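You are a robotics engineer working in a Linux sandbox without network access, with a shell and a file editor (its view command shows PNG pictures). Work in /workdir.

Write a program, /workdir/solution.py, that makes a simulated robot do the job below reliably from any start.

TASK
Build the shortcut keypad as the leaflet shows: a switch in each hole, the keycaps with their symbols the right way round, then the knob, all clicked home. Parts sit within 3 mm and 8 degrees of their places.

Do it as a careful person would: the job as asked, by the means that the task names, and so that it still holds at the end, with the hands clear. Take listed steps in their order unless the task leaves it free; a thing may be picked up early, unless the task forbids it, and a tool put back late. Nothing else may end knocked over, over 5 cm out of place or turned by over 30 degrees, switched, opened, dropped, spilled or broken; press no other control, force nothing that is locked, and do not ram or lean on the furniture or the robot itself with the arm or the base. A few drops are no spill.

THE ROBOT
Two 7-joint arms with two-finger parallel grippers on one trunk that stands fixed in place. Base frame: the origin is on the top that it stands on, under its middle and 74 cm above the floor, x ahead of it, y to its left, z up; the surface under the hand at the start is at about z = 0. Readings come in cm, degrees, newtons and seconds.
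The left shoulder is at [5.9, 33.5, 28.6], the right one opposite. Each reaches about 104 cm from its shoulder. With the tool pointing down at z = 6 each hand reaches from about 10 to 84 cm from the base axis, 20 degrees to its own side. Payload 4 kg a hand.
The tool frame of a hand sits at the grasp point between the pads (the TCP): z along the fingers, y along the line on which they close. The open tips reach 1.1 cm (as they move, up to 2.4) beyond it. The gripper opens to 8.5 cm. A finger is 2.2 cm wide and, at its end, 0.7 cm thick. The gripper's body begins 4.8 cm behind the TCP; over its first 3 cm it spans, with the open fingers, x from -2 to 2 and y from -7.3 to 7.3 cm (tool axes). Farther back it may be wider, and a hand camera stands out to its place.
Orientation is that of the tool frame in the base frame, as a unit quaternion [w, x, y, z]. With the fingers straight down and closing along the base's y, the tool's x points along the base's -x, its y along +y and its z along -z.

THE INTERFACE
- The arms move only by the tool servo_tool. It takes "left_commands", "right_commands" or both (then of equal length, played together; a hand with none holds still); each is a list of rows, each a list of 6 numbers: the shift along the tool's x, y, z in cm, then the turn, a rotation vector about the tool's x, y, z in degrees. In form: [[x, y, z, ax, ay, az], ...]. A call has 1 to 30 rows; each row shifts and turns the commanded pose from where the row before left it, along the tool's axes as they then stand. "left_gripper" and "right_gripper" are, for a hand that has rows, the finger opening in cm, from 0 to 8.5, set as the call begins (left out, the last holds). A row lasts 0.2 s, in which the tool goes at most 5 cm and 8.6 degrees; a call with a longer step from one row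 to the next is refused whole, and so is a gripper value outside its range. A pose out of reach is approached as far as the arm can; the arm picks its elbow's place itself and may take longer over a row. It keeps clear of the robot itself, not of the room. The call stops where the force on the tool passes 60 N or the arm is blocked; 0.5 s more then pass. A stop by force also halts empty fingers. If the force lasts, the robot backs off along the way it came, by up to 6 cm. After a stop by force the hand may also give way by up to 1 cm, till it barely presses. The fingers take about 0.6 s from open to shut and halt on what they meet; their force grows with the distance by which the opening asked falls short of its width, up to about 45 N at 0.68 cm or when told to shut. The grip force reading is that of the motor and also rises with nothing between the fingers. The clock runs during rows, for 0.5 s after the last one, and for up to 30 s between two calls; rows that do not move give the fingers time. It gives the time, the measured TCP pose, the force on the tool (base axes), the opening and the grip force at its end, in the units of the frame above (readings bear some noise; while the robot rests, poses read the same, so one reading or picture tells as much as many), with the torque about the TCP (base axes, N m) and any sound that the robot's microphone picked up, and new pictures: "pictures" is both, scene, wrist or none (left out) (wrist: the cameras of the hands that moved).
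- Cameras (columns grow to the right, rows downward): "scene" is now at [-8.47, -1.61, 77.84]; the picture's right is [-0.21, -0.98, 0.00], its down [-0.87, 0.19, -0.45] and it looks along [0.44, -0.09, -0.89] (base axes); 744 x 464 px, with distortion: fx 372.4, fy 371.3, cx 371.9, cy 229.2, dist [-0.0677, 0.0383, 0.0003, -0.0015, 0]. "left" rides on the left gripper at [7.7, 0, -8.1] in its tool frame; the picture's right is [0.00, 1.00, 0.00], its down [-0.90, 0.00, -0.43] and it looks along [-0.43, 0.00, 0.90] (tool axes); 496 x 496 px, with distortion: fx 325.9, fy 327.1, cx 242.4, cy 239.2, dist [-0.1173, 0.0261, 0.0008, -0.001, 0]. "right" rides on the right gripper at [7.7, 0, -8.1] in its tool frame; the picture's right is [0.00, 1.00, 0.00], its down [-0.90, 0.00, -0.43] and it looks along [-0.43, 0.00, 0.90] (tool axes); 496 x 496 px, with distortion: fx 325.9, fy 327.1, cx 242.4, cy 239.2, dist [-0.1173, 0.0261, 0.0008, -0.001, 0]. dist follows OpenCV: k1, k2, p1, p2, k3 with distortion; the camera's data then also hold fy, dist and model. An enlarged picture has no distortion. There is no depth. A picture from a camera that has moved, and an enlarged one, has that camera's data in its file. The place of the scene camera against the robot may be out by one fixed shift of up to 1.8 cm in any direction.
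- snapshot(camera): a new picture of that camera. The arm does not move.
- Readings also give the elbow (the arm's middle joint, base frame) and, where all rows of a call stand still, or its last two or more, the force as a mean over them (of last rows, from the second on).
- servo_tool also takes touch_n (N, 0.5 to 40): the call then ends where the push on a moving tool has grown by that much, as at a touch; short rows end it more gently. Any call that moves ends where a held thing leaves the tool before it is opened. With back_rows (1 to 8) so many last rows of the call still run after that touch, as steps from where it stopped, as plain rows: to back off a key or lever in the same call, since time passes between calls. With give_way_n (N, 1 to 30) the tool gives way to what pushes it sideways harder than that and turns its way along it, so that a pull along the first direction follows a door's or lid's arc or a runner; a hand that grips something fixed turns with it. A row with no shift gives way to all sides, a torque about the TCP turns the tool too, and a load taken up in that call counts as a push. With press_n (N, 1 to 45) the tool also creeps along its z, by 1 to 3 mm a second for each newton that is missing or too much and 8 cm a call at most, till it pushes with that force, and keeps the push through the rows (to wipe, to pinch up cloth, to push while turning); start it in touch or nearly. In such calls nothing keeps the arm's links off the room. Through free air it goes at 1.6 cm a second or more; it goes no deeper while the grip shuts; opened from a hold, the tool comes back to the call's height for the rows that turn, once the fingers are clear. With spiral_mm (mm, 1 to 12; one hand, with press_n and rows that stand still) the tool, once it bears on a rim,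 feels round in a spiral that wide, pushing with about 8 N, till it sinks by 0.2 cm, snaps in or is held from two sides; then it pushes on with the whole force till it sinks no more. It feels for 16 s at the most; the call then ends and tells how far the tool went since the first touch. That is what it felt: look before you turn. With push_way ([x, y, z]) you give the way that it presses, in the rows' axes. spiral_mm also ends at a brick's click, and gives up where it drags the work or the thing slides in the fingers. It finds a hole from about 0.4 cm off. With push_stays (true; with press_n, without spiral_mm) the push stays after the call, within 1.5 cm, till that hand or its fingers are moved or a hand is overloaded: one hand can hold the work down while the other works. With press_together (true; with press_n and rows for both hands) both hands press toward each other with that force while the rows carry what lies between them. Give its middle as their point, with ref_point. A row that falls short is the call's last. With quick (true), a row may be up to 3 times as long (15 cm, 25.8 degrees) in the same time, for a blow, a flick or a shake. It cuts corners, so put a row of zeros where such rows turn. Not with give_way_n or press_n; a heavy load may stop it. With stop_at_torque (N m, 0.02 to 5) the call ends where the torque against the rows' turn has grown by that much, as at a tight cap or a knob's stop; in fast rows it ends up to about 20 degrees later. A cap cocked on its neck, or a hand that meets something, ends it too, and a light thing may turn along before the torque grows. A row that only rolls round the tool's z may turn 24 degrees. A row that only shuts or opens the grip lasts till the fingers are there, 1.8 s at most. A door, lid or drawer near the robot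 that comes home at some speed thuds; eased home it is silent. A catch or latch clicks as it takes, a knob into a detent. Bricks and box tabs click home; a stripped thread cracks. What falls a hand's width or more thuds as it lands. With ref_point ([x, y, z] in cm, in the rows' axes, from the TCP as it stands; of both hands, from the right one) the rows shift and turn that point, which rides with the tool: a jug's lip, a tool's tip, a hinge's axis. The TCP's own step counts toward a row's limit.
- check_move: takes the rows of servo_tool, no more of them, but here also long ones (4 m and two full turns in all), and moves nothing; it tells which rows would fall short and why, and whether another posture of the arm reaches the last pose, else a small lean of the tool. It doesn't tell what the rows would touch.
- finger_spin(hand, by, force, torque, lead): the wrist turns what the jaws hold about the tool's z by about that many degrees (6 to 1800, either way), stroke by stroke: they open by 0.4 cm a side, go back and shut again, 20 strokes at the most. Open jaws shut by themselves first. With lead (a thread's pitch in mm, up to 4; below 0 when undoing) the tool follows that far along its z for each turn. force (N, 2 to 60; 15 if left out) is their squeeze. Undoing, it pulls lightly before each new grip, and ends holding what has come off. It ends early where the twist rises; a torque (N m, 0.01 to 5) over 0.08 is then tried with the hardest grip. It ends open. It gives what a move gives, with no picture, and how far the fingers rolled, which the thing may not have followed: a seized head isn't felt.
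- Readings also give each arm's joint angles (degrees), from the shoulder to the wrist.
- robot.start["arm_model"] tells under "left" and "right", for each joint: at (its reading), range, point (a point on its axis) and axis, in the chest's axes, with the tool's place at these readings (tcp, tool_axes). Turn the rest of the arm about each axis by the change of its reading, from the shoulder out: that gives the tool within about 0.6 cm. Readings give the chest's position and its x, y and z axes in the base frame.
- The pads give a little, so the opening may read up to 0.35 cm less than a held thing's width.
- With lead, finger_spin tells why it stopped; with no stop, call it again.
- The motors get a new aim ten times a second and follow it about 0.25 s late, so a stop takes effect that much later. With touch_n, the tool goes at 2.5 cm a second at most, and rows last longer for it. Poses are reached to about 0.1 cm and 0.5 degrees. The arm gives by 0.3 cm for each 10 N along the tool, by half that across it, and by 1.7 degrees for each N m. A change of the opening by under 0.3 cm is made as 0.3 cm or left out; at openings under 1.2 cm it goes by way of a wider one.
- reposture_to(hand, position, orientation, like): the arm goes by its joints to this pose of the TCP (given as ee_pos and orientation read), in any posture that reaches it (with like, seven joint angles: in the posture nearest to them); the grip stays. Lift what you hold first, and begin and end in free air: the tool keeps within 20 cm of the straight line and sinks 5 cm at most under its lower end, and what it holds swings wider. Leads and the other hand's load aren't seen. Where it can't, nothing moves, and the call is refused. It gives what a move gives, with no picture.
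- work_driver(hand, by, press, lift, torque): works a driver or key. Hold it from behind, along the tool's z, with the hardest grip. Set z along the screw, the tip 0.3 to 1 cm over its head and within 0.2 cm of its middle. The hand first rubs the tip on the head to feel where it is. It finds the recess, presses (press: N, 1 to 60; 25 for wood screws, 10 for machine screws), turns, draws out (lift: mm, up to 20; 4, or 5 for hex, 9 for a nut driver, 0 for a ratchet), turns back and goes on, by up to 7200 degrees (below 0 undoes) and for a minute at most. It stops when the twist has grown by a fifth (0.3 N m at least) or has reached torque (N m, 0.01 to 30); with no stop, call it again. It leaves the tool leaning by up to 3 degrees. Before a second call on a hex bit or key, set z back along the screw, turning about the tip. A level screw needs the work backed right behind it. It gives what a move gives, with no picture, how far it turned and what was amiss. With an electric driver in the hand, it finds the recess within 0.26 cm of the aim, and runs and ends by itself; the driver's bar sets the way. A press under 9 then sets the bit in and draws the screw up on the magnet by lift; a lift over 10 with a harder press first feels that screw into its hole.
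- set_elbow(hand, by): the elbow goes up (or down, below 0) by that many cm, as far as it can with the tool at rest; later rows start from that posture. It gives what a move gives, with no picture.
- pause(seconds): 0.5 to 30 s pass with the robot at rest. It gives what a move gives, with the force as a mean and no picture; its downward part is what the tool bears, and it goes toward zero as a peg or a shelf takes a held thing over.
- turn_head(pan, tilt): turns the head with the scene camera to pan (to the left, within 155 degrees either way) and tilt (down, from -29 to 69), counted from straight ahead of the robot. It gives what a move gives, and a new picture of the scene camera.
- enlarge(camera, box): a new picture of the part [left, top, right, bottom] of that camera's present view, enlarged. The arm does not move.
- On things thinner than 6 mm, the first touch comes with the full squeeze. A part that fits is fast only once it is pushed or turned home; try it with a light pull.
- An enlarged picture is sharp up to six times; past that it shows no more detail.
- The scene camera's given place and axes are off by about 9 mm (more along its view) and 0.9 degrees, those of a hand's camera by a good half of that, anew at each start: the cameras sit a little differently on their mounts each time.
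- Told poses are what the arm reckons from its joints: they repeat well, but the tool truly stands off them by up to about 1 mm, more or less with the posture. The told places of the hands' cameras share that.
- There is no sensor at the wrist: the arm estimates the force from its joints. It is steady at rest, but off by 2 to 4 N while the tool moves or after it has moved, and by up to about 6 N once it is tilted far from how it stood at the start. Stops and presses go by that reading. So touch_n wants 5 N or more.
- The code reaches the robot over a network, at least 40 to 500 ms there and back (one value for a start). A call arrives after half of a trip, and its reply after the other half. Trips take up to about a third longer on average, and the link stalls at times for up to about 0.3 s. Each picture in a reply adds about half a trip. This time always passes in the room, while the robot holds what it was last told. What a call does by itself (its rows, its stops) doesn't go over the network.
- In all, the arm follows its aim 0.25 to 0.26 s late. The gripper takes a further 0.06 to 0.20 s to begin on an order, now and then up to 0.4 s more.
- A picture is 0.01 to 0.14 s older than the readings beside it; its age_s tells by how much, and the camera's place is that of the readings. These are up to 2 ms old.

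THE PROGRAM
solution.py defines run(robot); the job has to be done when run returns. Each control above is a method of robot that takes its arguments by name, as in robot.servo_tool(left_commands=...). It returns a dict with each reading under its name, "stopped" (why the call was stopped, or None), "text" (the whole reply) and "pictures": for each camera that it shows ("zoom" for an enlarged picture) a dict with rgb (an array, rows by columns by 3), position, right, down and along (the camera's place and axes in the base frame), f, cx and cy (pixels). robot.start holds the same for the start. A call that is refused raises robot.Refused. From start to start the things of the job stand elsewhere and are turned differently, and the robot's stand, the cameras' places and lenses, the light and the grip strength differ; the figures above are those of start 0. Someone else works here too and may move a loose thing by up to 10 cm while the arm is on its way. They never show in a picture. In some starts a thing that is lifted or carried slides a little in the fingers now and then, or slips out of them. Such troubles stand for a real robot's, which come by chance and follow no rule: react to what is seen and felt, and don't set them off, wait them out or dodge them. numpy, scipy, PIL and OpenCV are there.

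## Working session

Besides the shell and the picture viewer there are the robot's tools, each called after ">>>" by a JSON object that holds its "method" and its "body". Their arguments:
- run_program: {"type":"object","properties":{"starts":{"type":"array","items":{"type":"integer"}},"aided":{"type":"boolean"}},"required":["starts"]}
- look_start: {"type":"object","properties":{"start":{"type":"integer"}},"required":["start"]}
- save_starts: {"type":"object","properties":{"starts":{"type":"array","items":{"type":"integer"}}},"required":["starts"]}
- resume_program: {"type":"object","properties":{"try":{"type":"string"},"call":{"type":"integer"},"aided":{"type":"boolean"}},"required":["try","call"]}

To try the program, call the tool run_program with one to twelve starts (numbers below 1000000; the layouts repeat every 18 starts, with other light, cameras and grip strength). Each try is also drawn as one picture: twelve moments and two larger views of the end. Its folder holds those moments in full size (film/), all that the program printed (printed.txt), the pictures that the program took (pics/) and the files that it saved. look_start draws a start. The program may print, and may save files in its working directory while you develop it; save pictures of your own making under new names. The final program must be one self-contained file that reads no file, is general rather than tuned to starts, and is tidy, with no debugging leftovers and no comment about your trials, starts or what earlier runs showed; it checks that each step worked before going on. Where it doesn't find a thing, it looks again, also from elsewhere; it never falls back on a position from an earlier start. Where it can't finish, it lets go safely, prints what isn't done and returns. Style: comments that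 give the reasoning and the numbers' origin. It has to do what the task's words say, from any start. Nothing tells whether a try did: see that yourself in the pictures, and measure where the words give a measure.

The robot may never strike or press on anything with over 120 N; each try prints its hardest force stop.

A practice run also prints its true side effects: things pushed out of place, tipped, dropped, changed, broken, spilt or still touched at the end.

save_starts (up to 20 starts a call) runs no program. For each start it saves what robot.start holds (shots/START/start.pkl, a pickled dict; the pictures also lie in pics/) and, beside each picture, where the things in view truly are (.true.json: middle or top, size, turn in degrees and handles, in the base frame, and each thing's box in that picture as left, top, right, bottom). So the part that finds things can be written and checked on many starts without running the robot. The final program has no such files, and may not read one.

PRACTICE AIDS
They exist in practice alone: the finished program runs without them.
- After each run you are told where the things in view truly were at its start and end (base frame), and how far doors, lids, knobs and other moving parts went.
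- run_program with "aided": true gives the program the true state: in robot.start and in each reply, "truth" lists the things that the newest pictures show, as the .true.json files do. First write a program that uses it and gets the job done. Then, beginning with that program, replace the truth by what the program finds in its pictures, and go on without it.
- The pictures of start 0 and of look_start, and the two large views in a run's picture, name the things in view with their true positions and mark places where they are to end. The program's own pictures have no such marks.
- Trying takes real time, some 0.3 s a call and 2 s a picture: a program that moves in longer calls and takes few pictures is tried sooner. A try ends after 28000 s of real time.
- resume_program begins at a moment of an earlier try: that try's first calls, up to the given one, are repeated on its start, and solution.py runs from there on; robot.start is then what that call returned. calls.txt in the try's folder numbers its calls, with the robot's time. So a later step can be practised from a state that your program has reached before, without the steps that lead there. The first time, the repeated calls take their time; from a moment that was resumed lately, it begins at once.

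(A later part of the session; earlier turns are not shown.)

View /workdir/tmp/m.png

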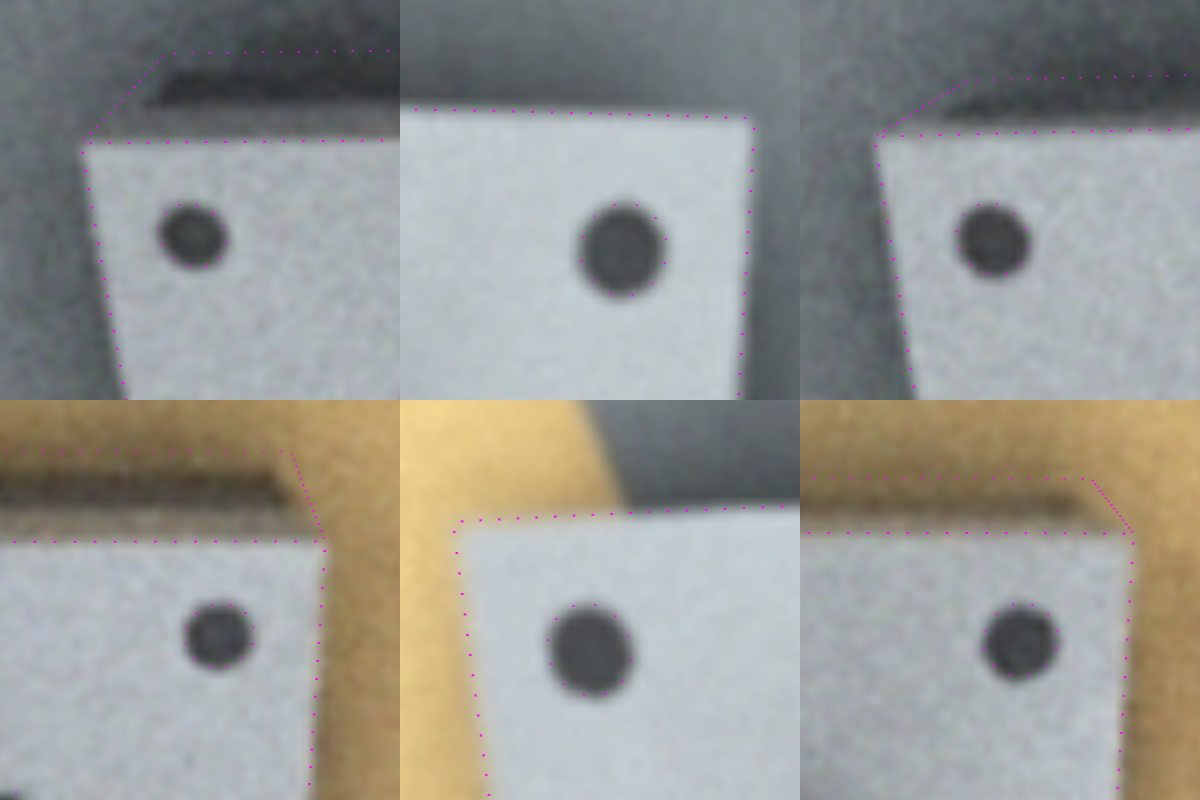

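```bash
cd /workdir && ls && wc -l src/* && cat src/10_head.py src/20_shapes.py
```

```text
dev
pics
runs
shots
solution.py
src
start0
tmp
   92 src/10_head.py
  225 src/20_shapes.py
  575 src/30_vision.py
  208 src/40_arm.py
  299 src/50_job.py
  465 src/60_build.py
    7 src/90_run.py
 1871 total
"""Builds the shortcut keypad: nine switches, then nine keycaps, then the knob.

All things are known by their shape, so one small ray caster serves to recognise them, to
fit their edges to a picture and to keep the hands clear of them. The scene camera finds
things roughly; each hand's camera is calibrated on the keypad, and then measures every part
before it is gripped, and the held part and the keypad together before the two are joined.

Lengths are in cm, angles in degrees, forces in N. A pose is a 4 x 4 matrix, in the base frame
unless its name says otherwise.
"""
import contextlib
import copy
import functools
import itertools
from dataclasses import dataclass

import cv2
import numpy as np
from scipy.optimize import least_squares, linear_sum_assignment, minimize
from scipy.spatial.transform import Rotation


# ------------------------------------------------------------------------------------ poses

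def frame(position=(0, 0, 0), yaw=0.0, pitch=0.0, roll=0.0):
    """A pose that is turned about z by yaw, then about its own x by roll and y by pitch."""
    cz, cx, cy = np.cos(np.radians([yaw, roll, pitch]))
    sz, sx, sy = np.sin(np.radians([yaw, roll, pitch]))
    pose = np.eye(4)
    pose[:3, :3] = [[cz * cy - sz * sx * sy, -sz * cx, cz * sy + sz * sx * cy],
                    [sz * cy + cz * sx * sy, cz * cx, sz * sy - cz * sx * cy],
                    [-cx * sy, sx, cx * cy]]
    pose[:3, 3] = position
    return pose


def angles_of(pose):
    """The yaw, pitch and roll that frame() takes."""
    return np.degrees([np.arctan2(-pose[0, 1], pose[1, 1]), np.arctan2(-pose[2, 0], pose[2, 2]),
                       np.arcsin(np.clip(pose[2, 1], -1, 1))])


def yaw_of(pose):
    return angles_of(pose)[0]


def nudge(change):
    """The pose for six numbers: x, y, z, yaw, pitch, roll."""
    return frame(change[:3], *change[3:6])


def shifted(pose, shift):
    return frame(shift) @ pose


def raised(pose, by):
    return shifted(pose, (0, 0, by))


def inverse(pose):
    back = np.eye(4)
    back[:3, :3] = pose[:3, :3].T
    back[:3, 3] = -pose[:3, :3].T @ pose[:3, 3]
    return back


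def apply(pose, points):
    return np.asarray(points, float) @ pose[:3, :3].T + pose[:3, 3]


def unit(vectors):
    return vectors / (np.linalg.norm(vectors, axis=-1, keepdims=True) + 1e-12)


def wrap(angle, period=360.0):
    return (angle + period / 2) % period - period / 2


def apart(one, other):
    """The distance of two poses, as seen from above."""
    return float(np.linalg.norm(one[:2, 3] - other[:2, 3]))


def turn_between(one, other):
    """The rotation vector, in the axes of one, that turns it into the other."""
    return Rotation.from_matrix(one[:3, :3].T @ other[:3, :3]).as_rotvec(degrees=True)


def tilt_of(pose):
    return float(np.degrees(np.arccos(np.clip(pose[2, 2], -1, 1))))


# ----------------------------------------------------------------------------------- shapes

class Solid:
    """A convex solid of one colour, lofted through rings: (anticlockwise outline, height)."""

    def __init__(self, colour, *rings):
        self.colour = np.array(colour, float) * np.ones(3)
        loops = np.array([np.c_[outline, np.full(len(outline), z)] for outline, z in rings])
        onward = np.roll(loops, -1, axis=1)
        sides = unit(np.cross(onward[:-1] - loops[:-1], loops[1:] - loops[:-1])).reshape(-1, 3)
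        self.normals = np.vstack([[0, 0, -1], [0, 0, 1], sides])
        self.corners = loops.reshape(-1, 3)
        self.offsets = (self.corners @ self.normals.T).max(axis=0)
        around = np.stack([loops, onward], axis=2)
        upward = np.stack([loops[:-1], loops[1:]], axis=2)
        printed = rings[-1][1] - rings[0][1] < 0.02
        self.edges = around[-1] if printed else np.vstack([*around, *upward])

    def moved(self, shift):
        other = copy.copy(self)
        other.corners, other.edges = self.corners + shift, self.edges + shift
        other.offsets = self.offsets + self.normals @ shift
        return other

    def distance(self, points):
        """A lower bound of the distance of each point; below zero inside."""
        return (points @ self.normals.T - self.offsets).max(axis=-1)


def rectangle(x0, x1, y0, y1):
    (x0, x1), (y0, y1) = sorted((x0, x1)), sorted((y0, y1))
    return np.array([[x0, y0], [x1, y0], [x1, y1], [x0, y1]], float)


def oblong(half_x, half_y):
    return rectangle(-half_x, half_x, -half_y, half_y)


def square(half):
    return oblong(half, half)


def disc(radius, sides=24):
    angle = np.arange(sides) * 2 * np.pi / sides
    return radius * np.c_[np.cos(angle), np.sin(angle)]


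def prism(colour, outline, bottom, top):
    return Solid(colour, (outline, bottom), (outline, top))


def printed_on(colour, outline, height):
    return prism(colour, np.array(outline, float), height, height + 0.003)


def edge_points(shape, spacing, ends=False):
    """Points along all edges of a shape (a list of solids), and the edge's direction at each."""
    points, directions = [], []
    for start, end in np.vstack([solid.edges for solid in shape]):
        count = int(np.linalg.norm(end - start) / spacing + 0.5)
        at = np.linspace(0, 1, count + 2) if ends else (np.arange(count) + 0.5) / max(count, 1)
        points.append(start + at[:, None] * (end - start))
        directions.append(np.tile(unit(end - start), (len(at), 1)))
    return np.vstack(points), np.vstack(directions)


def cast(bodies, eye, targets):
    """What the rays from the eye through the targets meet first among bodies: (shape, pose).

    Gives for each ray the index of the body (-1 for none), its colour and normal there, and
    the distance as a share of that to the target.
    """
    rays = targets - eye
    nearness = np.zeros(len(rays))
    which = np.full(len(rays), -1)
    colour, normal = np.zeros((2, len(rays), 3))
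    for index, (shape, pose) in enumerate(bodies):
        origin = apply(inverse(pose), eye)
        local = (rays @ pose[:3, :3]).T
        for solid in shape:
            room = solid.offsets - solid.normals @ origin
            facing = np.flatnonzero(room < 0)
            if len(facing) in (0, len(room)):
                continue
            # One over the distance at which each ray crosses each face's plane.
            crossing = (solid.normals / (room[:, None] + 1e-12)) @ local
            entry = crossing[facing].min(axis=0)
            hit = np.flatnonzero(entry > np.maximum(crossing[room >= 0].max(axis=0), nearness))
            face = facing[crossing[facing][:, hit].argmin(axis=0)]
            nearness[hit], which[hit], colour[hit] = entry[hit], index, solid.colour
            normal[hit] = solid.normals[face] @ pose[:3, :3].T
    return which, colour, normal, 1 / np.maximum(nearness, 1e-6)


# ------------------------------------------------------------------------------- the things
# Sizes were measured in enlarged pictures from several sides, to about 0.01 cm. Colours are
# relative to the white of the symbols. Each part stands on z = 0 of its own frame.

WHITE, BLACK, STEM_RED = 0.97, 0.2, (0.78, 0.26, 0.25)
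PLATE_GREY = np.array([0.73, 0.76, 0.78])


@dataclass(eq=False)
class Kind:
    """A kind of part."""
    name: str
    shape: list
    symmetry: int       # in so many turns about its axis it looks the same
    width: float        # between the pads
    height: float
    grip: float         # height of the fingertips, so that the pads lie on its straight sides
    grip_range: tuple   # heights of the fingertips with which it can still be put in
    meets: float        # height of its foot over the plate where it meets its hole or post
    seat: float         # and where it is home
    rests: tuple        # other tilts at which it can lie on a flat top


def keycap(name, colour, symmetry, *symbol, ink=WHITE):
    """The symbol is drawn as it stands on the finished keypad, seen from above."""
    shape = [Solid(colour, (square(0.9), 0), (square(0.9), 0.4), (square(0.748), 1.265))]
    shape += [printed_on(ink, outline, 1.265) for outline in symbol]
    shape += [printed_on(0.6 * np.array(colour), square(0.25), -0.003)]
    return Kind(name + " keycap", shape, symmetry, width=1.8, height=1.265, grip=0.08,
                grip_range=(-0.55, 0.5), meets=1.03, seat=0.66, rests=(100, 180))


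ARROW = (np.array([[-0.47, -0.025], [0.47, -0.025], [0, 0.49]]),
         rectangle(-0.15, 0.15, -0.46, -0.02))
CAPS = [
    keycap("red", (0.73, 0.21, 0.20), 4, disc(0.4)),
    keycap("green", (0.26, 0.53, 0.30), 1, [[-0.305, -0.43], [0.44, 0], [-0.305, 0.43]]),
    keycap("yellow", (0.95, 0.82, 0.20), 2, rectangle(-0.34, -0.1, -0.39, 0.39),
           rectangle(0.1, 0.34, -0.39, 0.39), ink=BLACK),
    keycap("black", (BLACK,) * 3, 4, square(0.35)),
    keycap("blue", (0.21, 0.37, 0.68), 1, *ARROW),
    keycap("white", (WHITE,) * 3, 2, oblong(0.43, 0.122), ink=BLACK),
    keycap("orange", (0.91, 0.49, 0.20), 4, oblong(0.435, 0.125), oblong(0.125, 0.435)),
    keycap("purple", (0.41, 0.29, 0.59), 4, disc(0.49, 4)),
    keycap("teal", (0.21, 0.54, 0.56), 1, *[-outline for outline in ARROW]),
]
# The pads' flat faces begin 0.12 cm above the fingertips. A switch is gripped between its
# flange and its sloping top, from which a hard grip would squeeze it out.
SWITCH = Kind("switch", [
    Solid(0.24, (square(0.63), 0), (square(0.7), 0.08), (square(0.7), 0.5)),
    prism(0.24, square(0.78), 0.5, 0.59),
    Solid(WHITE, (square(0.724), 0.59), (square(0.724), 0.88), (square(0.594), 1.14)),
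    printed_on(STEM_RED, square(0.354), 1.14),
    prism(STEM_RED, oblong(0.204, 0.069), 1.14, 1.534),
    prism(STEM_RED, oblong(0.069, 0.204), 1.14, 1.534),
], 4, width=1.45, height=1.53, grip=0.58, grip_range=(0.45, 0.95), meets=0.0, seat=-0.5,
    rests=(79, 99, 137, 180))
KNOB = Kind("knob", [
    Solid(BLACK, (disc(1.0), 0), (disc(1.0), 1.6), (disc(0.9), 1.7)),
    printed_on((0.77, 0.81, 0.83), disc(0.8), 1.7),
    printed_on(0.1, disc(0.31, 12), -0.003),
], 360, width=2.0, height=1.7, grip=0.45, grip_range=(-0.2, 1.3), meets=1.3, seat=0.3,
    rests=(90, 180))
KINDS = [SWITCH, *CAPS, KNOB]

# The keypad's frame lies in the middle of its plate, x to the right and y up as in the
# leaflet's view "from above", which has the row of five on top and the knob below right.
PLATE_HEIGHT = 1.6
PLATE_HALF = (7.2, 4.2)
HOLES = [(2.4 * column, 1.7) for column in range(-2, 3)]
HOLES += [(2.4 * column, -1.7) for column in range(-2, 2)]
SHAFT = (5.3, -1.7)
SCREWS = square(1) * (6.6, 3.6)
PLATE = [prism(0.3, oblong(*PLATE_HALF), -PLATE_HEIGHT, -0.003),
         printed_on(PLATE_GREY, oblong(*PLATE_HALF), -0.003),
         *[printed_on(0.28, disc(0.215, 12) + screw, 0) for screw in SCREWS]]
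PLATE_FITTINGS = [*[printed_on((0.18, 0.31, 0.25), square(0.75) + hole, 0) for hole in HOLES],
                  prism(0.7, disc(0.55, 6) + SHAFT, 0, 0.3),
                  prism(0.7, disc(0.3, 12) + SHAFT, 0.3, 1.3)]
# The leaflet's steps in their order: the switches of the row of five and of the row of four,
# the keycaps in reading order, the knob.
STEPS = [(SWITCH, hole) for hole in HOLES] + list(zip(CAPS, HOLES)) + [(KNOB, SHAFT)]

# The leaflet, an A3 sheet, leans back on its stand. Its frame lies in the middle of its lower
# edge, x along that edge and y up the sheet.
SHEET_WIDTH, SHEET_HEIGHT, SHEET_LEAN = 42.0, 29.7, 30.0


def leaflet_print():
    """The leaflet's light and dark in cells of 0.25 cm: title, numbers and ten drawings."""
    marks = [(1.0, 12.3, 0.5, 2.6, 0.55)]
    spans = [(8.9, 13.1)] * 4 + [(9.5, 15.9)] + [(20.8, 28.4)] * 3 + [(21.0, 25.4)] * 2
    greys = [0.45, 0.75, 0.75, 0.75, 0.72, 0.72, 0.7, 0.7, 0.5, 0.5]
    for panel, (span, grey) in enumerate(zip(spans, greys)):
        left, top = 0.7 + 8.15 * (panel % 5), 3.0 + 13.3 * (panel // 5)
        marks.append((left + 0.4, left + 7.7, *span, grey))
        if panel < 8:
            marks.append((left, left + 1.4, top, top + 2.4, 0.4))
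            marks.append((left + 4.8, left + 7.7, top, top + 2.4, 0.7))
    sheet = np.ones((int(4 * SHEET_HEIGHT), int(4 * SHEET_WIDTH)), np.float32)
    for *box, grey in marks:
        left, right, top, bottom = (round(4 * value) for value in box)
        sheet[top:bottom, left:right] = grey
    return sheet


def fingertip(gap):
    """How far the tips reach beyond the TCP at an opening; found by touching the bench."""
    return float(np.interp(gap, (0, 2.0, 2.6, 3.5, 6.0, 8.5), (2.34, 2.34, 2.32, 2.24, 1.85, 1.1)))


def finger_shape(gap):
    """Pads, finger joints and links in the tool frame, as the hand's camera shows them."""
    tip, shape = fingertip(gap), []
    for side in (-1, 1):
        def ring(half_x, inner, outer, z):
            return rectangle(-half_x, half_x, side * inner, side * outer), z
        pad = gap / 2 + 0.02
        shape += [prism(BLACK, ring(1.12, pad, pad + 0.75, 0)[0], tip - 3.9, tip),
                  Solid(BLACK, ring(0.8, pad + 0.1, pad + 2.3, tip - 3.9),
                        ring(0.8, pad + 0.1, pad + 1.4, tip - 1.2)),
                  Solid(BLACK, ring(2.0, 0.3, 7.3, -8.0), ring(2.0, pad * 0.5, pad + 4.6, -4.0),
                        ring(2.0, pad, pad + 2.9, tip - 3.6))]
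    return shape


# The gripper's body, the wrist and the camera, in the tool frame. The wrist is 9.2 cm thick.
WRIST_SHAPE = [prism(WHITE, disc(4.7, 12), -36, -8), prism(BLACK, oblong(3.0, 4.3), -8, -4.8),
               prism(WHITE, rectangle(0, 9.7, -4.6, 4.6), -18, -7.2)]
```

```bash
cd /workdir && cat src/30_vision.py
```

```text
# ----------------------------------------------------------------------------------- vision

class Camera:
    """One of the robot's cameras, with what has been learnt about it."""

    def __init__(self, robot, name):
        self.robot, self.name = robot, name
        self.mount = np.eye(4)      # its true pose in its told frame
        self.zero = 0.0             # the told height at which the bench truly lies
        self.tint = np.ones(3)      # its colour cast
        self.white = 255.0          # the level at which it shows a white top

    def view(self, blockers=()):
        return View(self.robot.snapshot(camera=self.name)["pictures"][self.name], self, blockers)

    def close_up(self, guide, point, radius, blockers=()):
        """An enlarged view of the place where a plain one, the guide, shows that point."""
        share = np.clip(2 * radius / guide.pixel_size(point) / guide.size[1], 1 / 6, 1)
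        size = (share * guide.size).astype(int)
        corner = np.clip(guide.project(point) - size / 2, 0, guide.size - size).astype(int)
        reply = self.robot.enlarge(camera=self.name, box=[*corner.tolist(), *(corner + size).tolist()])
        return View(reply["pictures"]["zoom"], self, blockers)


class View:
    """A picture with its camera. blockers are the bodies that are known to be in the way."""

    def __init__(self, picture, camera, blockers=()):
        self.picture = picture
        self.tint, self.white = camera.tint.astype(np.float32), camera.white
        self.image = np.asarray(picture["rgb"], np.float32) / self.tint
        self.size = np.array(self.image.shape[1::-1])
        self.focal = np.array([picture["f"], picture.get("fy", picture["f"])], float)
        self.centre = np.array([picture["cx"], picture["cy"]], float)
        self.distortion = picture.get("dist")
        self.told = raised(frame(picture["position"]), -camera.zero)
        axes = np.column_stack([picture[axis] for axis in ("right", "down", "along")])
        self.told[:3, :3] = Rotation.from_matrix(axes).as_matrix()
        self.pose = self.told @ camera.mount
        self.eye = self.pose[:3, 3]
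        self.blockers = list(blockers)
        self.blurred = {}

    def remounted(self, mount):
        other = copy.copy(self)
        other.pose = self.told @ mount
        other.eye = other.pose[:3, 3]
        return other

    def project(self, points, camera=None):
        local = apply(inverse(self.pose if camera is None else camera), points)
        # The lens model holds only near the field of view, so what lies far outside is clipped.
        slope = np.clip(local[..., :2] / np.maximum(local[..., 2:], 1e-3), -1.5, 1.5)
        if self.distortion is not None:
            k1, k2, p1, p2, k3 = self.distortion
            x, y = slope[..., 0], slope[..., 1]
            r2 = x * x + y * y
            radial = 1 + r2 * (k1 + r2 * (k2 + r2 * k3))
            slope = np.stack([x * radial + 2 * p1 * x * y + p2 * (r2 + 2 * x * x),
                              y * radial + 2 * p2 * x * y + p1 * (r2 + 2 * y * y)], axis=-1)
        return slope * self.focal + self.centre

    def inside(self, pixels, border=0.0):
        return ((pixels >= border) & (pixels <= self.size - 1 - border)).all(axis=-1)

    def pixel_size(self, point):
        return float(np.linalg.norm(point - self.eye) / self.focal[0])

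    def at_height(self, points, height):
        """Where the rays through the points are at that height."""
        rays = points - self.eye
        return self.eye + rays * (height - self.eye[2]) / rays[..., 2:]

    def at_pixels(self, pixels, blur=0.5, smooth=cv2.INTER_LINEAR):
        """Colours at a two-dimensional array of pixel places."""
        blur = max(0.5, round(2 * blur) / 2)
        if blur not in self.blurred:
            self.blurred[blur] = cv2.GaussianBlur(self.image, (0, 0), blur)
        return cv2.remap(self.blurred[blur], pixels.astype(np.float32), None, smooth,
                         borderMode=cv2.BORDER_REPLICATE)

    def at_grid(self, grid):
        """Colours at a regular grid of points, and which of them are in the picture."""
        pixels = self.project(grid)
        step = np.linalg.norm(grid[0, 1] - grid[0, 0]) / self.pixel_size(grid.mean(axis=(0, 1)))
        return self.at_pixels(pixels, 0.35 * step), self.inside(pixels)


def plane_grid(pose, half_x, half_y, step):
    """Points on the x-y plane of a pose; columns run along x and rows along y."""
    x, y = np.meshgrid(*[np.arange(-round(half / step), round(half / step) + 1) * step
                         for half in (half_x, half_y)])
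    return apply(pose, np.dstack([x, y, np.zeros_like(x)]))


def facing(eye, point):
    """A pose at the point whose x-y plane faces the eye."""
    pose = frame(point)
    pose[:3, 2] = unit(point - eye)
    pose[:3, 0] = unit(np.cross(pose[:3, 2], (0.01, 0.02, 1)))
    pose[:3, 1] = np.cross(pose[:3, 2], pose[:3, 0])
    return pose


def render(bodies, eye, grid):
    """The bodies' colours along the rays through a grid, and which body each ray meets."""
    which, colour, normal, _ = cast(bodies, eye, grid.reshape(-1, 3))
    lit = colour * (0.58 + 0.42 * np.maximum(normal[:, 2:], 0))   # the light comes from above
    return lit.reshape(grid.shape).astype(np.float32), which.reshape(grid.shape[:2])


def likeness(view, shape, pose):
    """The correlation of the picture with the shape drawn at that pose, 1 at best."""
    corners = apply(pose, np.vstack([solid.corners for solid in shape]))
    middle = (corners.min(axis=0) + corners.max(axis=0)) / 2
    radius = np.linalg.norm(corners - middle, axis=1).max()
    grid = plane_grid(facing(view.eye, middle), radius, radius, radius / 45)
    drawn, which = render([(shape, pose), *view.blockers], view.eye, grid)
    seen, visible = view.at_grid(grid)
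    use = cv2.erode(((which == 0) & visible).astype(np.uint8), np.ones((3, 3))) > 0
    if use.sum() < 200:
        return 0.0
    return float(np.corrcoef(cv2.GaussianBlur(drawn, (0, 0), 0.6)[use].ravel(),
                             seen[use].ravel())[0, 1])


def visible_edges(view, shape, pose):
    """Points on the edges that the shape shows (in its frame), with their pixels and the
    directions along the edges in the picture."""
    pixel = view.pixel_size(pose[:3, 3])
    points, directions = edge_points(shape, 3 * pixel)
    world, along = apply(pose, points), directions @ pose[:3, :3].T
    sideways = unit(np.cross(world - view.eye, along)) * pixel
    # Rays to both sides tell whether the point shows as one clean step between two faces.
    probes = np.concatenate([world + k * sideways for k in (-2.4, -0.6, 0.6, 2.4)])
    which, colour, normal, depth = (
        values.reshape(4, len(points), *values.shape[1:])
        for values in cast([(shape, pose), *view.blockers], view.eye, probes))

    def alike(i, j):
        return ((which[i] == which[j]) & (np.abs(colour[i] - colour[j]).sum(axis=1) < 0.05)
                & (np.linalg.norm(normal[i] - normal[j], axis=1) < 0.6))

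    behind = (depth - 1) * view.focal[0] * pixel
    own = ((np.abs(behind[1:3]) < 6 * pixel) & (which[1:3] == 0)).any(axis=0)
    use = own & alike(0, 1) & alike(2, 3) & ~alike(1, 2) & ((which <= 0) | (behind > 0.5)).all(axis=0)
    pixels = view.project(world[use])
    return points[use], pixels, unit(view.project(world[use] + 0.01 * along[use]) - pixels)


def slide_onto_edges(view, shape, pose, half):
    """Shifts a shape sideways, by up to half cm, to where most of its edges meet edges of the
    picture. Steps in brightness count by their ratio, so that shade makes no difference."""
    _, pixels, tangent = visible_edges(view, shape, pose)
    if not len(pixels):
        return pose
    soft = cv2.GaussianBlur(np.log(view.image + 15), (0, 0), 1.5)
    slopes = [cv2.Sobel(soft, -1, *order) / 8 for order in ((1, 0), (0, 1))]
    places = plane_grid(pose, half, half, 2 * view.pixel_size(pose[:3, 3])).reshape(-1, 3)
    trial = (pixels + (view.project(places) - view.project(pose[:3, 3]))[:, None]).astype(np.float32)
    slope_x, slope_y = (cv2.remap(slope, trial, None, cv2.INTER_NEAREST) for slope in slopes)
    across = np.linalg.norm(slope_y * tangent[:, :1] - slope_x * tangent[:, 1:], axis=2)
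    best = places[np.minimum(across, 0.05).sum(axis=1).argmax()]
    return shifted(pose, best - pose[:3, 3])


def match_edges(view, shape, pose, reach):
    """Pairs points on the shape's visible edges with the edges of the picture.

    Gives the points (in the shape's frame), the pixels where their edges were found within
    reach pixels, the directions across the edges, and weights that are 0 where none was found.
    """
    points, pixels, tangent = visible_edges(view, shape, pose)
    inside = view.inside(pixels, reach + 3)
    points, pixels, tangent = points[inside], pixels[inside], tangent[inside]
    if not len(points):
        return points, pixels, pixels, np.zeros(0)
    across = tangent[:, ::-1] * (-1, 1)
    offsets = np.arange(-reach - 1, reach + 1.01, 0.25)
    line = pixels[:, None] + offsets[:, None] * across[:, None]
    profile = sum(view.at_pixels(line + k * tangent[:, None], 0.5, cv2.INTER_CUBIC)
                  for k in (-1, 0, 1)) / 3
    slope = np.linalg.norm(profile[:, 4:] - profile[:, :-4], axis=2)
    before, here, after = slope[:, :-2], slope[:, 1:-1], slope[:, 2:]
    offsets = offsets[3:-3]
    peaks = np.where((here >= before) & (here > after), here, 0)
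    best = (np.arange(len(points)), (peaks / (1 + (offsets / reach) ** 2)).argmax(axis=1))
    bend = np.minimum(before[best] - 2 * here[best] + after[best], -1e-6)
    offset = offsets[best[1]] + 0.25 * np.clip((before[best] - after[best]) / (2 * bend), -1, 1)
    weight = np.clip((peaks[best] - 3) / 12, 0, 1)     # the grain makes slopes of about 3 levels
    return points, pixels + offset[:, None] * across, across, weight


def fit_edges(view, shape, pose, spread, reaches=(4, 2.5, 1.5)):
    """Moves a shape till its edges lie on those of the picture.

    spread is the doubt about the given pose: x, y, z, yaw, pitch, roll in its own frame. Gives
    the new pose and the share of its edges that the picture confirms.
    """
    spread = np.maximum(spread, 1e-4)
    change, support = np.zeros(6), 0.0
    for reach in reaches:
        points, found, across, weight = match_edges(view, shape, pose @ nudge(change), reach)
        if weight.sum() < 8:
            return pose, 0.0

        def misses(trial):
            return ((view.project(apply(pose @ nudge(trial), points)) - found) * across).sum(axis=1)

        for _ in range(4):
            miss = misses(change)
            slopes = np.array([(misses(change + 1e-3 * axis) - miss) / 1e-3 for axis in np.eye(6)])
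            trusted = slopes * weight / (1 + (4 * miss / reach) ** 2)
            change = change - np.linalg.solve(trusted @ slopes.T + np.diag(spread ** -2),
                                              trusted @ miss + change / spread ** 2)
        # Edges are found to a pixel, and the shapes are known to 0.02 cm.
        close = np.abs(misses(change)) < max(0.8, 0.025 / view.pixel_size(pose[:3, 3]))
        support = float(np.mean((weight > 0.15) & close))
    return pose @ nudge(change), support


def local_peaks(values, window, least):
    """The (row, column) of the values that are the greatest in their window, greatest first."""
    tops = (values >= cv2.dilate(values, np.ones((window, window), np.uint8))) & (values > least)
    kept = []
    for peak in np.argwhere(tops)[np.argsort(-values[tops])]:
        if all(np.abs(peak - other).max() > window // 2 for other in kept):
            kept.append(peak)
    return [tuple(peak) for peak in kept]


# -------------------------------------------------------------------------- finding things

def keypad_shape(fitted):
    """The keypad with the parts of the given steps on it."""
    shape = PLATE + PLATE_FITTINGS
    for kind, place in fitted:
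        shape = shape + [solid.moved((*place, kind.seat)) for solid in kind.shape]
    return shape


def fit_keypad(view, pose, fitted, spread, reaches=(5, 3, 1.5)):
    """Fits the plate's outline and screws, which stay in sight whatever is on the keypad."""
    with_parts = copy.copy(view)
    with_parts.blockers = view.blockers + [(keypad_shape(fitted)[len(PLATE):], pose)]
    return fit_edges(with_parts, PLATE, pose, spread, reaches)


def find_keypad(view, around, half, fitted, spread=(1, 1, 0, 5, 0, 0), yaw=None):
    """The keypad's pose within half cm of a point at the plate's height, or None.

    If a yaw is given, the keypad has turned less than a quarter turn from it.
    """
    step = 0.2
    grid = plane_grid(frame(around), half + 9, half + 9, step)
    top, visible = view.at_grid(grid)
    visible &= render(view.blockers, view.eye, grid)[1] < 0
    visible = cv2.erode(visible.astype(np.uint8), np.ones((5, 5)))
    top = np.log(top + 20)
    slope_x, slope_y = (cv2.Sobel(top, -1, *order) / 8 for order in ((1, 0), (0, 1)))
    best, best_yaw = np.zeros((2, *visible.shape), np.float32)
    for angle in np.arange(-90, 90, 3) + (yaw or 0):
        # Looks for a rectangle of edges with the blank rim of the plate inside it.
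        score, turn = 0, frame(yaw=angle)[:2, :2]
        for axis in (0, 1):
            edge = np.linalg.norm(slope_x * turn[0, axis] + slope_y * turn[1, axis], axis=2)
            edge = np.minimum(edge / 0.08, 1).astype(np.float32) * visible
            stencil = np.zeros((91, 91), np.float32)
            run = np.arange(0.3 - PLATE_HALF[1 - axis], PLATE_HALF[1 - axis] - 0.2, step)
            for side, (inset, vote) in itertools.product((-1, 1), ((0, 1), (0.7, -0.7))):
                line = (np.outer(run, turn[:, 1 - axis])
                        + side * (PLATE_HALF[axis] - inset) * turn[:, axis])
                column, row = np.round(line / step + 45).astype(int).T
                np.add.at(stencil, (row, column), vote / len(run) / 4)
            score = score + cv2.filter2D(edge, -1, stencil, borderType=cv2.BORDER_CONSTANT)
        best_yaw[score > best] = angle
        best = np.maximum(best, score)
    shape, found = keypad_shape(fitted), []
    for peak in local_peaks(best, 7, 0.15)[:6]:
        for flip in (0, 180) if yaw is None else (0,):
            pose = frame(grid[peak], best_yaw[peak] + flip)
            pose = fit_keypad(view, pose, fitted, spread, (7, 4, 2.5, 1.5))[0]
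            found.append((likeness(view, shape, pose), pose))
    score, pose = max(found, key=lambda entry: entry[0], default=(0, None))
    note("find_keypad", sorted([round(s, 2) for s, _ in found])[::-1][:4], pose)  #dbg
    return pose if score > 0.5 else None


def white_of(view, keypad):
    """The colour in which the picture would show white, from the grey rim of the plate."""
    rim = [[(x, y, 0) for x in np.arange(-5.5, 5.6, 0.5) for y in (-3.9, 3.3, 3.9)]]
    grey = np.median(view.at_pixels(view.project(apply(keypad, rim)))[0], axis=0)
    return grey * view.tint / PLATE_GREY


def calibrate(camera, sightings, keypad, doubt):
    """Sets the camera's mount and tint by views of the bare keypad: (view, pose fitted in it).

    doubt is that about the keypad's x, y and yaw. Gives the keypad's better pose, and the
    share of its edges that the views then confirm.
    """
    # The plate's outline looks the same after half a turn.
    sightings = [(view, pose @ frame(yaw=0 if pose[:2, 0] @ keypad[:2, 0] > 0 else 180))
                 for view, pose in sightings]
    # The mounts are told to be off by about a centimetre and a degree at most.
    change, spread = np.zeros(9), np.r_[np.ones(6), doubt]

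    def placed(trial):
        return keypad @ frame((trial[6], trial[7], 0), trial[8])

    def misses(trial, view, points, found, across):
        pixels = view.project(apply(placed(trial), points), view.told @ nudge(trial))
        return ((pixels - found) * across).sum(axis=1)

    def all_misses(trial):
        return np.concatenate([trial / spread] + [
            misses(trial, *match) * weight * 10 / len(weight) ** 0.5 for *match, weight in matches])

    for reach in (1.5, 6, 3, 2.5):
        matches = [(view, *match_edges(view, PLATE, pose, reach)) for view, pose in sightings]
        matches = [match for match in matches if len(match[-1])]
        change = least_squares(all_misses, change, loss="soft_l1").x
        camera.mount = nudge(change)
        # From here on the edges are sought where all the views together put them.
        sightings = [(view.remounted(camera.mount), placed(change)) for view, _ in sightings]
    support = np.mean([np.mean((np.abs(misses(change, *match)) < 2) & (weight > 0.15))
                       for *match, weight in matches])
    whites = np.array([white_of(*sighting) for sighting in sightings])
    camera.tint = np.median(whites / whites.mean(axis=1, keepdims=True), axis=0)
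    camera.white = whites.mean(axis=1).max()
    note("calibrate", camera.name, len(sightings), change.round(3), "rms px", round(float(np.sqrt((all_misses(change)[9:] ** 2).sum() / len(sightings)) / 10), 2), camera.tint.round(2), round(camera.zero, 3), round(support, 2), whites.mean(axis=1).round())  #dbg
    return placed(change), support


def sheet_pose(x, y, yaw):
    return frame((x, y, 0.2), yaw, roll=90 - SHEET_LEAN)


def find_leaflet(view, keypad):
    """The pose of the leaflet's stand, or None. It is sought facing the keypad, within 55 cm."""
    sheet = leaflet_print()
    bright = view.image.min(axis=2)

    def matcher(cell, blur):
        rows, columns = np.mgrid[3:sheet.shape[0] - 2:cell, 3:sheet.shape[1] - 2:cell]
        points = np.c_[(columns.ravel() + 0.5) / 4 - SHEET_WIDTH / 2,
                       SHEET_HEIGHT - (rows.ravel() + 0.5) / 4, np.zeros(rows.size)]
        wanted = cv2.GaussianBlur(sheet, (0, 0), 4 * blur)[rows, columns].ravel()
        wanted = unit(wanted - wanted.mean())
        soft = cv2.GaussianBlur(bright, (0, 0), blur / view.pixel_size(keypad[:3, 3]))

        def correlation(pose, shifts):
            pixels = view.project(apply(pose, points) + shifts[:, None]).astype(np.float32)
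            seen = cv2.remap(soft, pixels, None, cv2.INTER_LINEAR)
            return unit(seen - seen.mean(axis=1, keepdims=True)) @ wanted
        return points, correlation

    rough, tries = matcher(8, 0.8)[1], []
    in_front = plane_grid(frame((0, 30, 0)), 35, 25, 1.5).reshape(-1, 3)
    for yaw in range(0, 360, 5):
        shifts = apply(frame((*keypad[:2, 3], 0), yaw), in_front)
        scores = rough(sheet_pose(0, 0, yaw), shifts)
        tries.append((scores.max(), (*shifts[scores.argmax(), :2], yaw)))
    fine, results = matcher(3, 0.3)[1], []
    for _, start in sorted(tries, reverse=True)[:8]:
        simplex = np.vstack([start, start + np.diag([1.0, 1.0, 3.0])])
        results.append(minimize(lambda place: -fine(sheet_pose(*place), np.zeros((1, 3)))[0], start,
                                method="Nelder-Mead",
                                options=dict(initial_simplex=simplex, xatol=0.05, fatol=1e-3)))
    best = min(results, key=lambda result: result.fun)
    note("leaflet", best.x.round(1), [round(-float(r.fun), 2) for r in results])  #dbg
    return frame((*best.x[:2], 0), best.x[2]) if -best.fun > 0.58 else None


# Scores from which a thing counts as a part, and from which no other reading is tried.
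LIKELY, SURE = 0.68, 0.77
# The doubt about a reading's pose: upright on the bench, tipped over, or lying anyhow.
UPRIGHT, TIPPED = (0.2, 0.2, 0.03, 6, 0, 0), (0.1, 0.1, 0.1, 3, 3, 3)
ANYHOW = (0.5, 0.5, 0.5, 12, 12, 12)


@dataclass(eq=False)
class Part:
    """A loose part as last seen. Its kind is None for a thing that is only in the way."""
    kind: Kind
    pose: np.ndarray
    score: float

    @property
    def middle(self):
        return apply(self.pose, (0, 0, self.kind.height / 2 if self.kind else 0.8))


def lowest(shape, pose):
    return min(apply(pose, solid.corners)[:, 2].min() for solid in shape)


def centred(kind, pose):
    """The pose of a part whose middle is at the given one."""
    return pose @ frame((0, 0, -kind.height / 2))


def on_the_bench(kind, tilts):
    """The poses of a part's middle as it rests at these tilts, at every turn."""
    for tilt in tilts:
        height = -lowest(kind.shape, centred(kind, frame(pitch=tilt)))
        for yaw in range(0, 360 // kind.symmetry if tilt in (0, 180) else 360, 15):
            yield frame((0, 0, height), yaw, tilt)


def every_way(kind, height):
    """Poses of a part's middle that are about 20 degrees apart in all directions."""
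    for tilt in range(0, 181, 20):
        for yaw in np.linspace(0, 360, int(1 + 17 * np.sin(np.radians(tilt))), endpoint=False):
            for spin in range(0, 360 // kind.symmetry, 18):
                yield frame((0, 0, height), yaw, tilt) @ frame(yaw=spin)


def recognise(view, point, ground, kind, postures):
    """Readings of the blot at a point as that kind of part, best first; none for other colours.

    The part is drawn in each posture and slid over the picture. The score is the share of the
    blot's difference from the bare ground, a function of a grid, that the drawing accounts for.
    """
    step = float(np.clip(view.pixel_size(point), 0.07, 0.1))
    plane = facing(view.eye, point)
    patch, inner = plane_grid(plane, 2.3, 2.3, step), plane_grid(plane, 1.5, 1.5, step)
    seen = view.at_grid(patch)[0]
    hues = unit(seen[np.linalg.norm(patch - point, axis=2) < 1.5])
    if np.mean(hues @ unit(kind.shape[0].colour) > 0.985) < 0.06:
        return []
    odd = ((seen - ground(patch)) ** 2).sum(axis=2)
    gain = odd - (seen ** 2).sum(axis=2)
    round_blot = (np.linalg.norm(inner - point, axis=2) < 1.5).astype(np.float32)
    blot = cv2.matchTemplate(odd, round_blot, cv2.TM_CCORR).max()
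    margin, parts = (len(patch) - len(inner)) // 2, []
    for posture in postures:
        pose = centred(kind, shifted(posture, point - posture[:3, 3]))
        drawn, which = render([(kind.shape, pose)], view.eye, inner)
        mask = (which == 0).astype(np.float32)
        drawn = cv2.GaussianBlur(drawn, (0, 0), 0.7) * (
            mask / (cv2.GaussianBlur(mask, (0, 0), 0.7) + 1e-6))[..., None]
        # The light differs from place to place, but not so much that white passes as black.
        overlap, power = cv2.matchTemplate(seen, drawn, cv2.TM_CCORR), (drawn ** 2).sum()
        light = np.clip(overlap / power, 0.35 * view.white, 1.8 * view.white)
        score = (cv2.matchTemplate(gain, mask, cv2.TM_CCORR) + light * (2 * overlap - light * power)) / blot
        row, column = np.unravel_index(score.argmax(), score.shape)
        middle = apply(plane, ((column - margin) * step, (row - margin) * step, 0))
        middle = view.at_height(middle, posture[2, 3])
        parts.append(Part(kind, shifted(pose, middle - point), float(score[row, column])))
    return sorted((part for part in parts if part.score > 0.28), key=lambda part: -part.score)


def refine(view, part, spread):
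    """The part with its edges fitted, and scored by how well the picture then agrees."""
    shape, pixel = part.kind.shape, view.pixel_size(part.middle)
    reaches = np.maximum(np.array([0.16, 0.1, 0.05]) / pixel, 1.5)
    pose, support = fit_edges(view, shape, part.pose, spread, reaches)
    # The outline says nothing about the symbol's way round.
    turns = [pose @ frame(yaw=yaw) for yaw in range(0, 360 // part.kind.symmetry, 90)]
    scores = [likeness(view, shape, turned) for turned in turns]
    result = Part(part.kind, turns[np.argmax(scores)], (part.score + support + max(scores)) / 3)
    result.dbg = (round(part.score, 2), round(support, 2), np.round(scores, 2).tolist())  #dbg
    return result


def in_sight(view, point):
    """Whether a part with its middle there would be in the picture, and mostly uncovered."""
    outline = apply(facing(view.eye, point), np.c_[disc(1.3, 8), np.zeros(8)])
    which, _, _, depth = cast(view.blockers, view.eye, np.vstack([point, outline]))
    hidden = (which >= 0) & (depth < 1 + 1.0 / np.linalg.norm(point - view.eye))
    return not hidden[0] and hidden.sum() <= 3 and view.inside(view.project(outline)).all()


def bare_ground(top):
    """A view from above, in cells of 0.1 cm, with the small things wiped out."""
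    # A median over 5 cm keeps a mat's edges, but not a narrow strip between two mats. Such a
    # strip is restored by medians along lines, 6.4 cm long.
    levels = np.clip(top, 0, 255).astype(np.uint8)
    bare = cv2.medianBlur(levels, 51).astype(np.float32)
    least = 0.4 * np.linalg.norm(top - bare, axis=2)
    padded = np.pad(levels, ((32, 32), (32, 32), (0, 0)), mode="edge")
    for step in disc(8, 16)[:8]:
        starts = np.round(32 + np.outer(range(-4, 5), step)).astype(int)
        line = np.stack([padded[y:y + top.shape[0], x:x + top.shape[1]] for x, y in starts], axis=-1)
        along = np.sort(line, kind="stable")[..., 4]
        miss = np.linalg.norm(top - along, axis=2)
        bare[miss < least] = along[miss < least]
        least = np.minimum(least, miss)
    return bare


def find_blots(view, around, half, known=()):
    """Where the view differs from the bare ground and from the known bodies on it.

    Gives such points within half cm of a point and at its height, the plainest first, and a
    function that gives the colours that were to be expected at a grid.
    """
    step = 0.1
    grid = plane_grid(frame(around), half + 3, half + 3, step)
    top, visible = view.at_grid(grid)
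    drawn, which = render(known, view.eye, grid)
    drawn[which < 0] = (np.median(top[which < 0], axis=0) + 1) / 128
    drawn[which >= 0] *= view.white / 128
    drawn = cv2.GaussianBlur(drawn, (0, 0), 0.6)
    # Dividing by the drawing leaves only the light, the ground's pattern and what is unknown.
    bare = bare_ground(top / drawn) * drawn
    odd = np.linalg.norm(top - bare, axis=2) / (bare.mean(axis=2) + 20)
    heat = cv2.GaussianBlur(np.minimum(odd, 0.7) * visible, (0, 0), 0.55 / step)

    def ground(points):
        cells = (view.at_height(points, around[2]) - grid[0, 0])[..., :2] / step
        return cv2.remap(bare, cells.astype(np.float32), None, cv2.INTER_LINEAR,
                         borderMode=cv2.BORDER_REPLICATE)

    find_blots.dbg = top, bare, heat  #dbg
    points = [grid[peak] for peak in local_peaks(heat, 19, 0.17)]
    return [point for point in points if np.abs(point - around).max() < half], ground


def find_parts(view, around, half, tipped=None, clutter=()):
    """The small things that lie on the bench within half cm of a point, and are in sight.

    Parts are taken to stand upright, but for those of the kind that may have tipped over. On
    its back or side a part is easily confused, so known clutter is never read as one.
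    """
    def refined(readings, spread):
        # A triangle fits its symbol at three turns; only the outline tells them apart.
        for reading in readings[:4]:
            part = refine(view, reading, spread)
            yield part
            if part.score > 0.85:
                return

    blots, ground = find_blots(view, np.r_[around[:2], 0.8], half)
    parts = []
    for point in (point for point in blots if in_sight(view, point)):
        upright = [recognise(view, point, ground, kind, on_the_bench(kind, [0])) for kind in KINDS]
        upright = sorted(filter(None, upright), key=lambda readings: -readings[0].score)
        options = [part for readings in upright[:2] for part in refined(readings, UPRIGHT)]
        if (tipped and all(part.score < SURE or part.kind is tipped for part in options)
                and all(np.linalg.norm(point - thing.middle) > 1.2 for thing in clutter)):
            postures = on_the_bench(tipped, tipped.rests)
            options += refined(recognise(view, point, ground, tipped, postures), TIPPED)
        part = max(options, key=lambda part: part.score, default=None)
        if options: note("   blot", point[:2].round(1), [(o.kind.name[:6], round(tilt_of(o.pose)), round(o.score, 2), o.dbg) for o in sorted(options, key=lambda o: -o.score)[:2]], level=3)  #dbg
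        if part is None or part.score < LIKELY:
            part = Part(None, frame((*point[:2], 0)), 0.0)
        parts.append(part)
    return parts


def find_stray(view, kind, keypad, fitted):
    """A part of that kind that lies on or against the keypad in any posture, or None."""
    hand, built = view.blockers, [(keypad_shape(fitted), keypad)]
    view = copy.copy(view)
    view.blockers = hand + built
    blots, ground = find_blots(view, keypad[:3, 3], 11, built)
    near = oblong(*PLATE_HALF).max(axis=0) + 3.5
    options = []
    for point in blots:
        if (np.abs(apply(inverse(keypad), point)[:2]) > near).any() or cast(hand, view.eye, point[None])[0] >= 0:
            continue
        # The part's middle is about 0.8 cm over what is seen round it.
        beside = point + np.c_[disc(0.9, 12), np.zeros(12)]
        which, _, _, depth = cast(built, view.eye, beside)
        floor = np.where(which < 0, 0, view.eye[2] + (point[2] - view.eye[2]) * depth)
        point = view.at_height(point, np.median(floor) + 0.8)
        readings = recognise(view, point, ground, kind, every_way(kind, point[2]))
        found = [refine(view, reading, ANYHOW) for reading in readings[:12]]
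        options += found
        note("   stray?", point.round(1), [(o.middle.round(1).tolist(), round(tilt_of(o.pose)), round(o.score, 2), o.dbg) for o in sorted(found, key=lambda o: -o.score)[:1]], level=2)  #dbg
    return max((part for part in options if part.score > LIKELY), key=lambda part: part.score, default=None)
```

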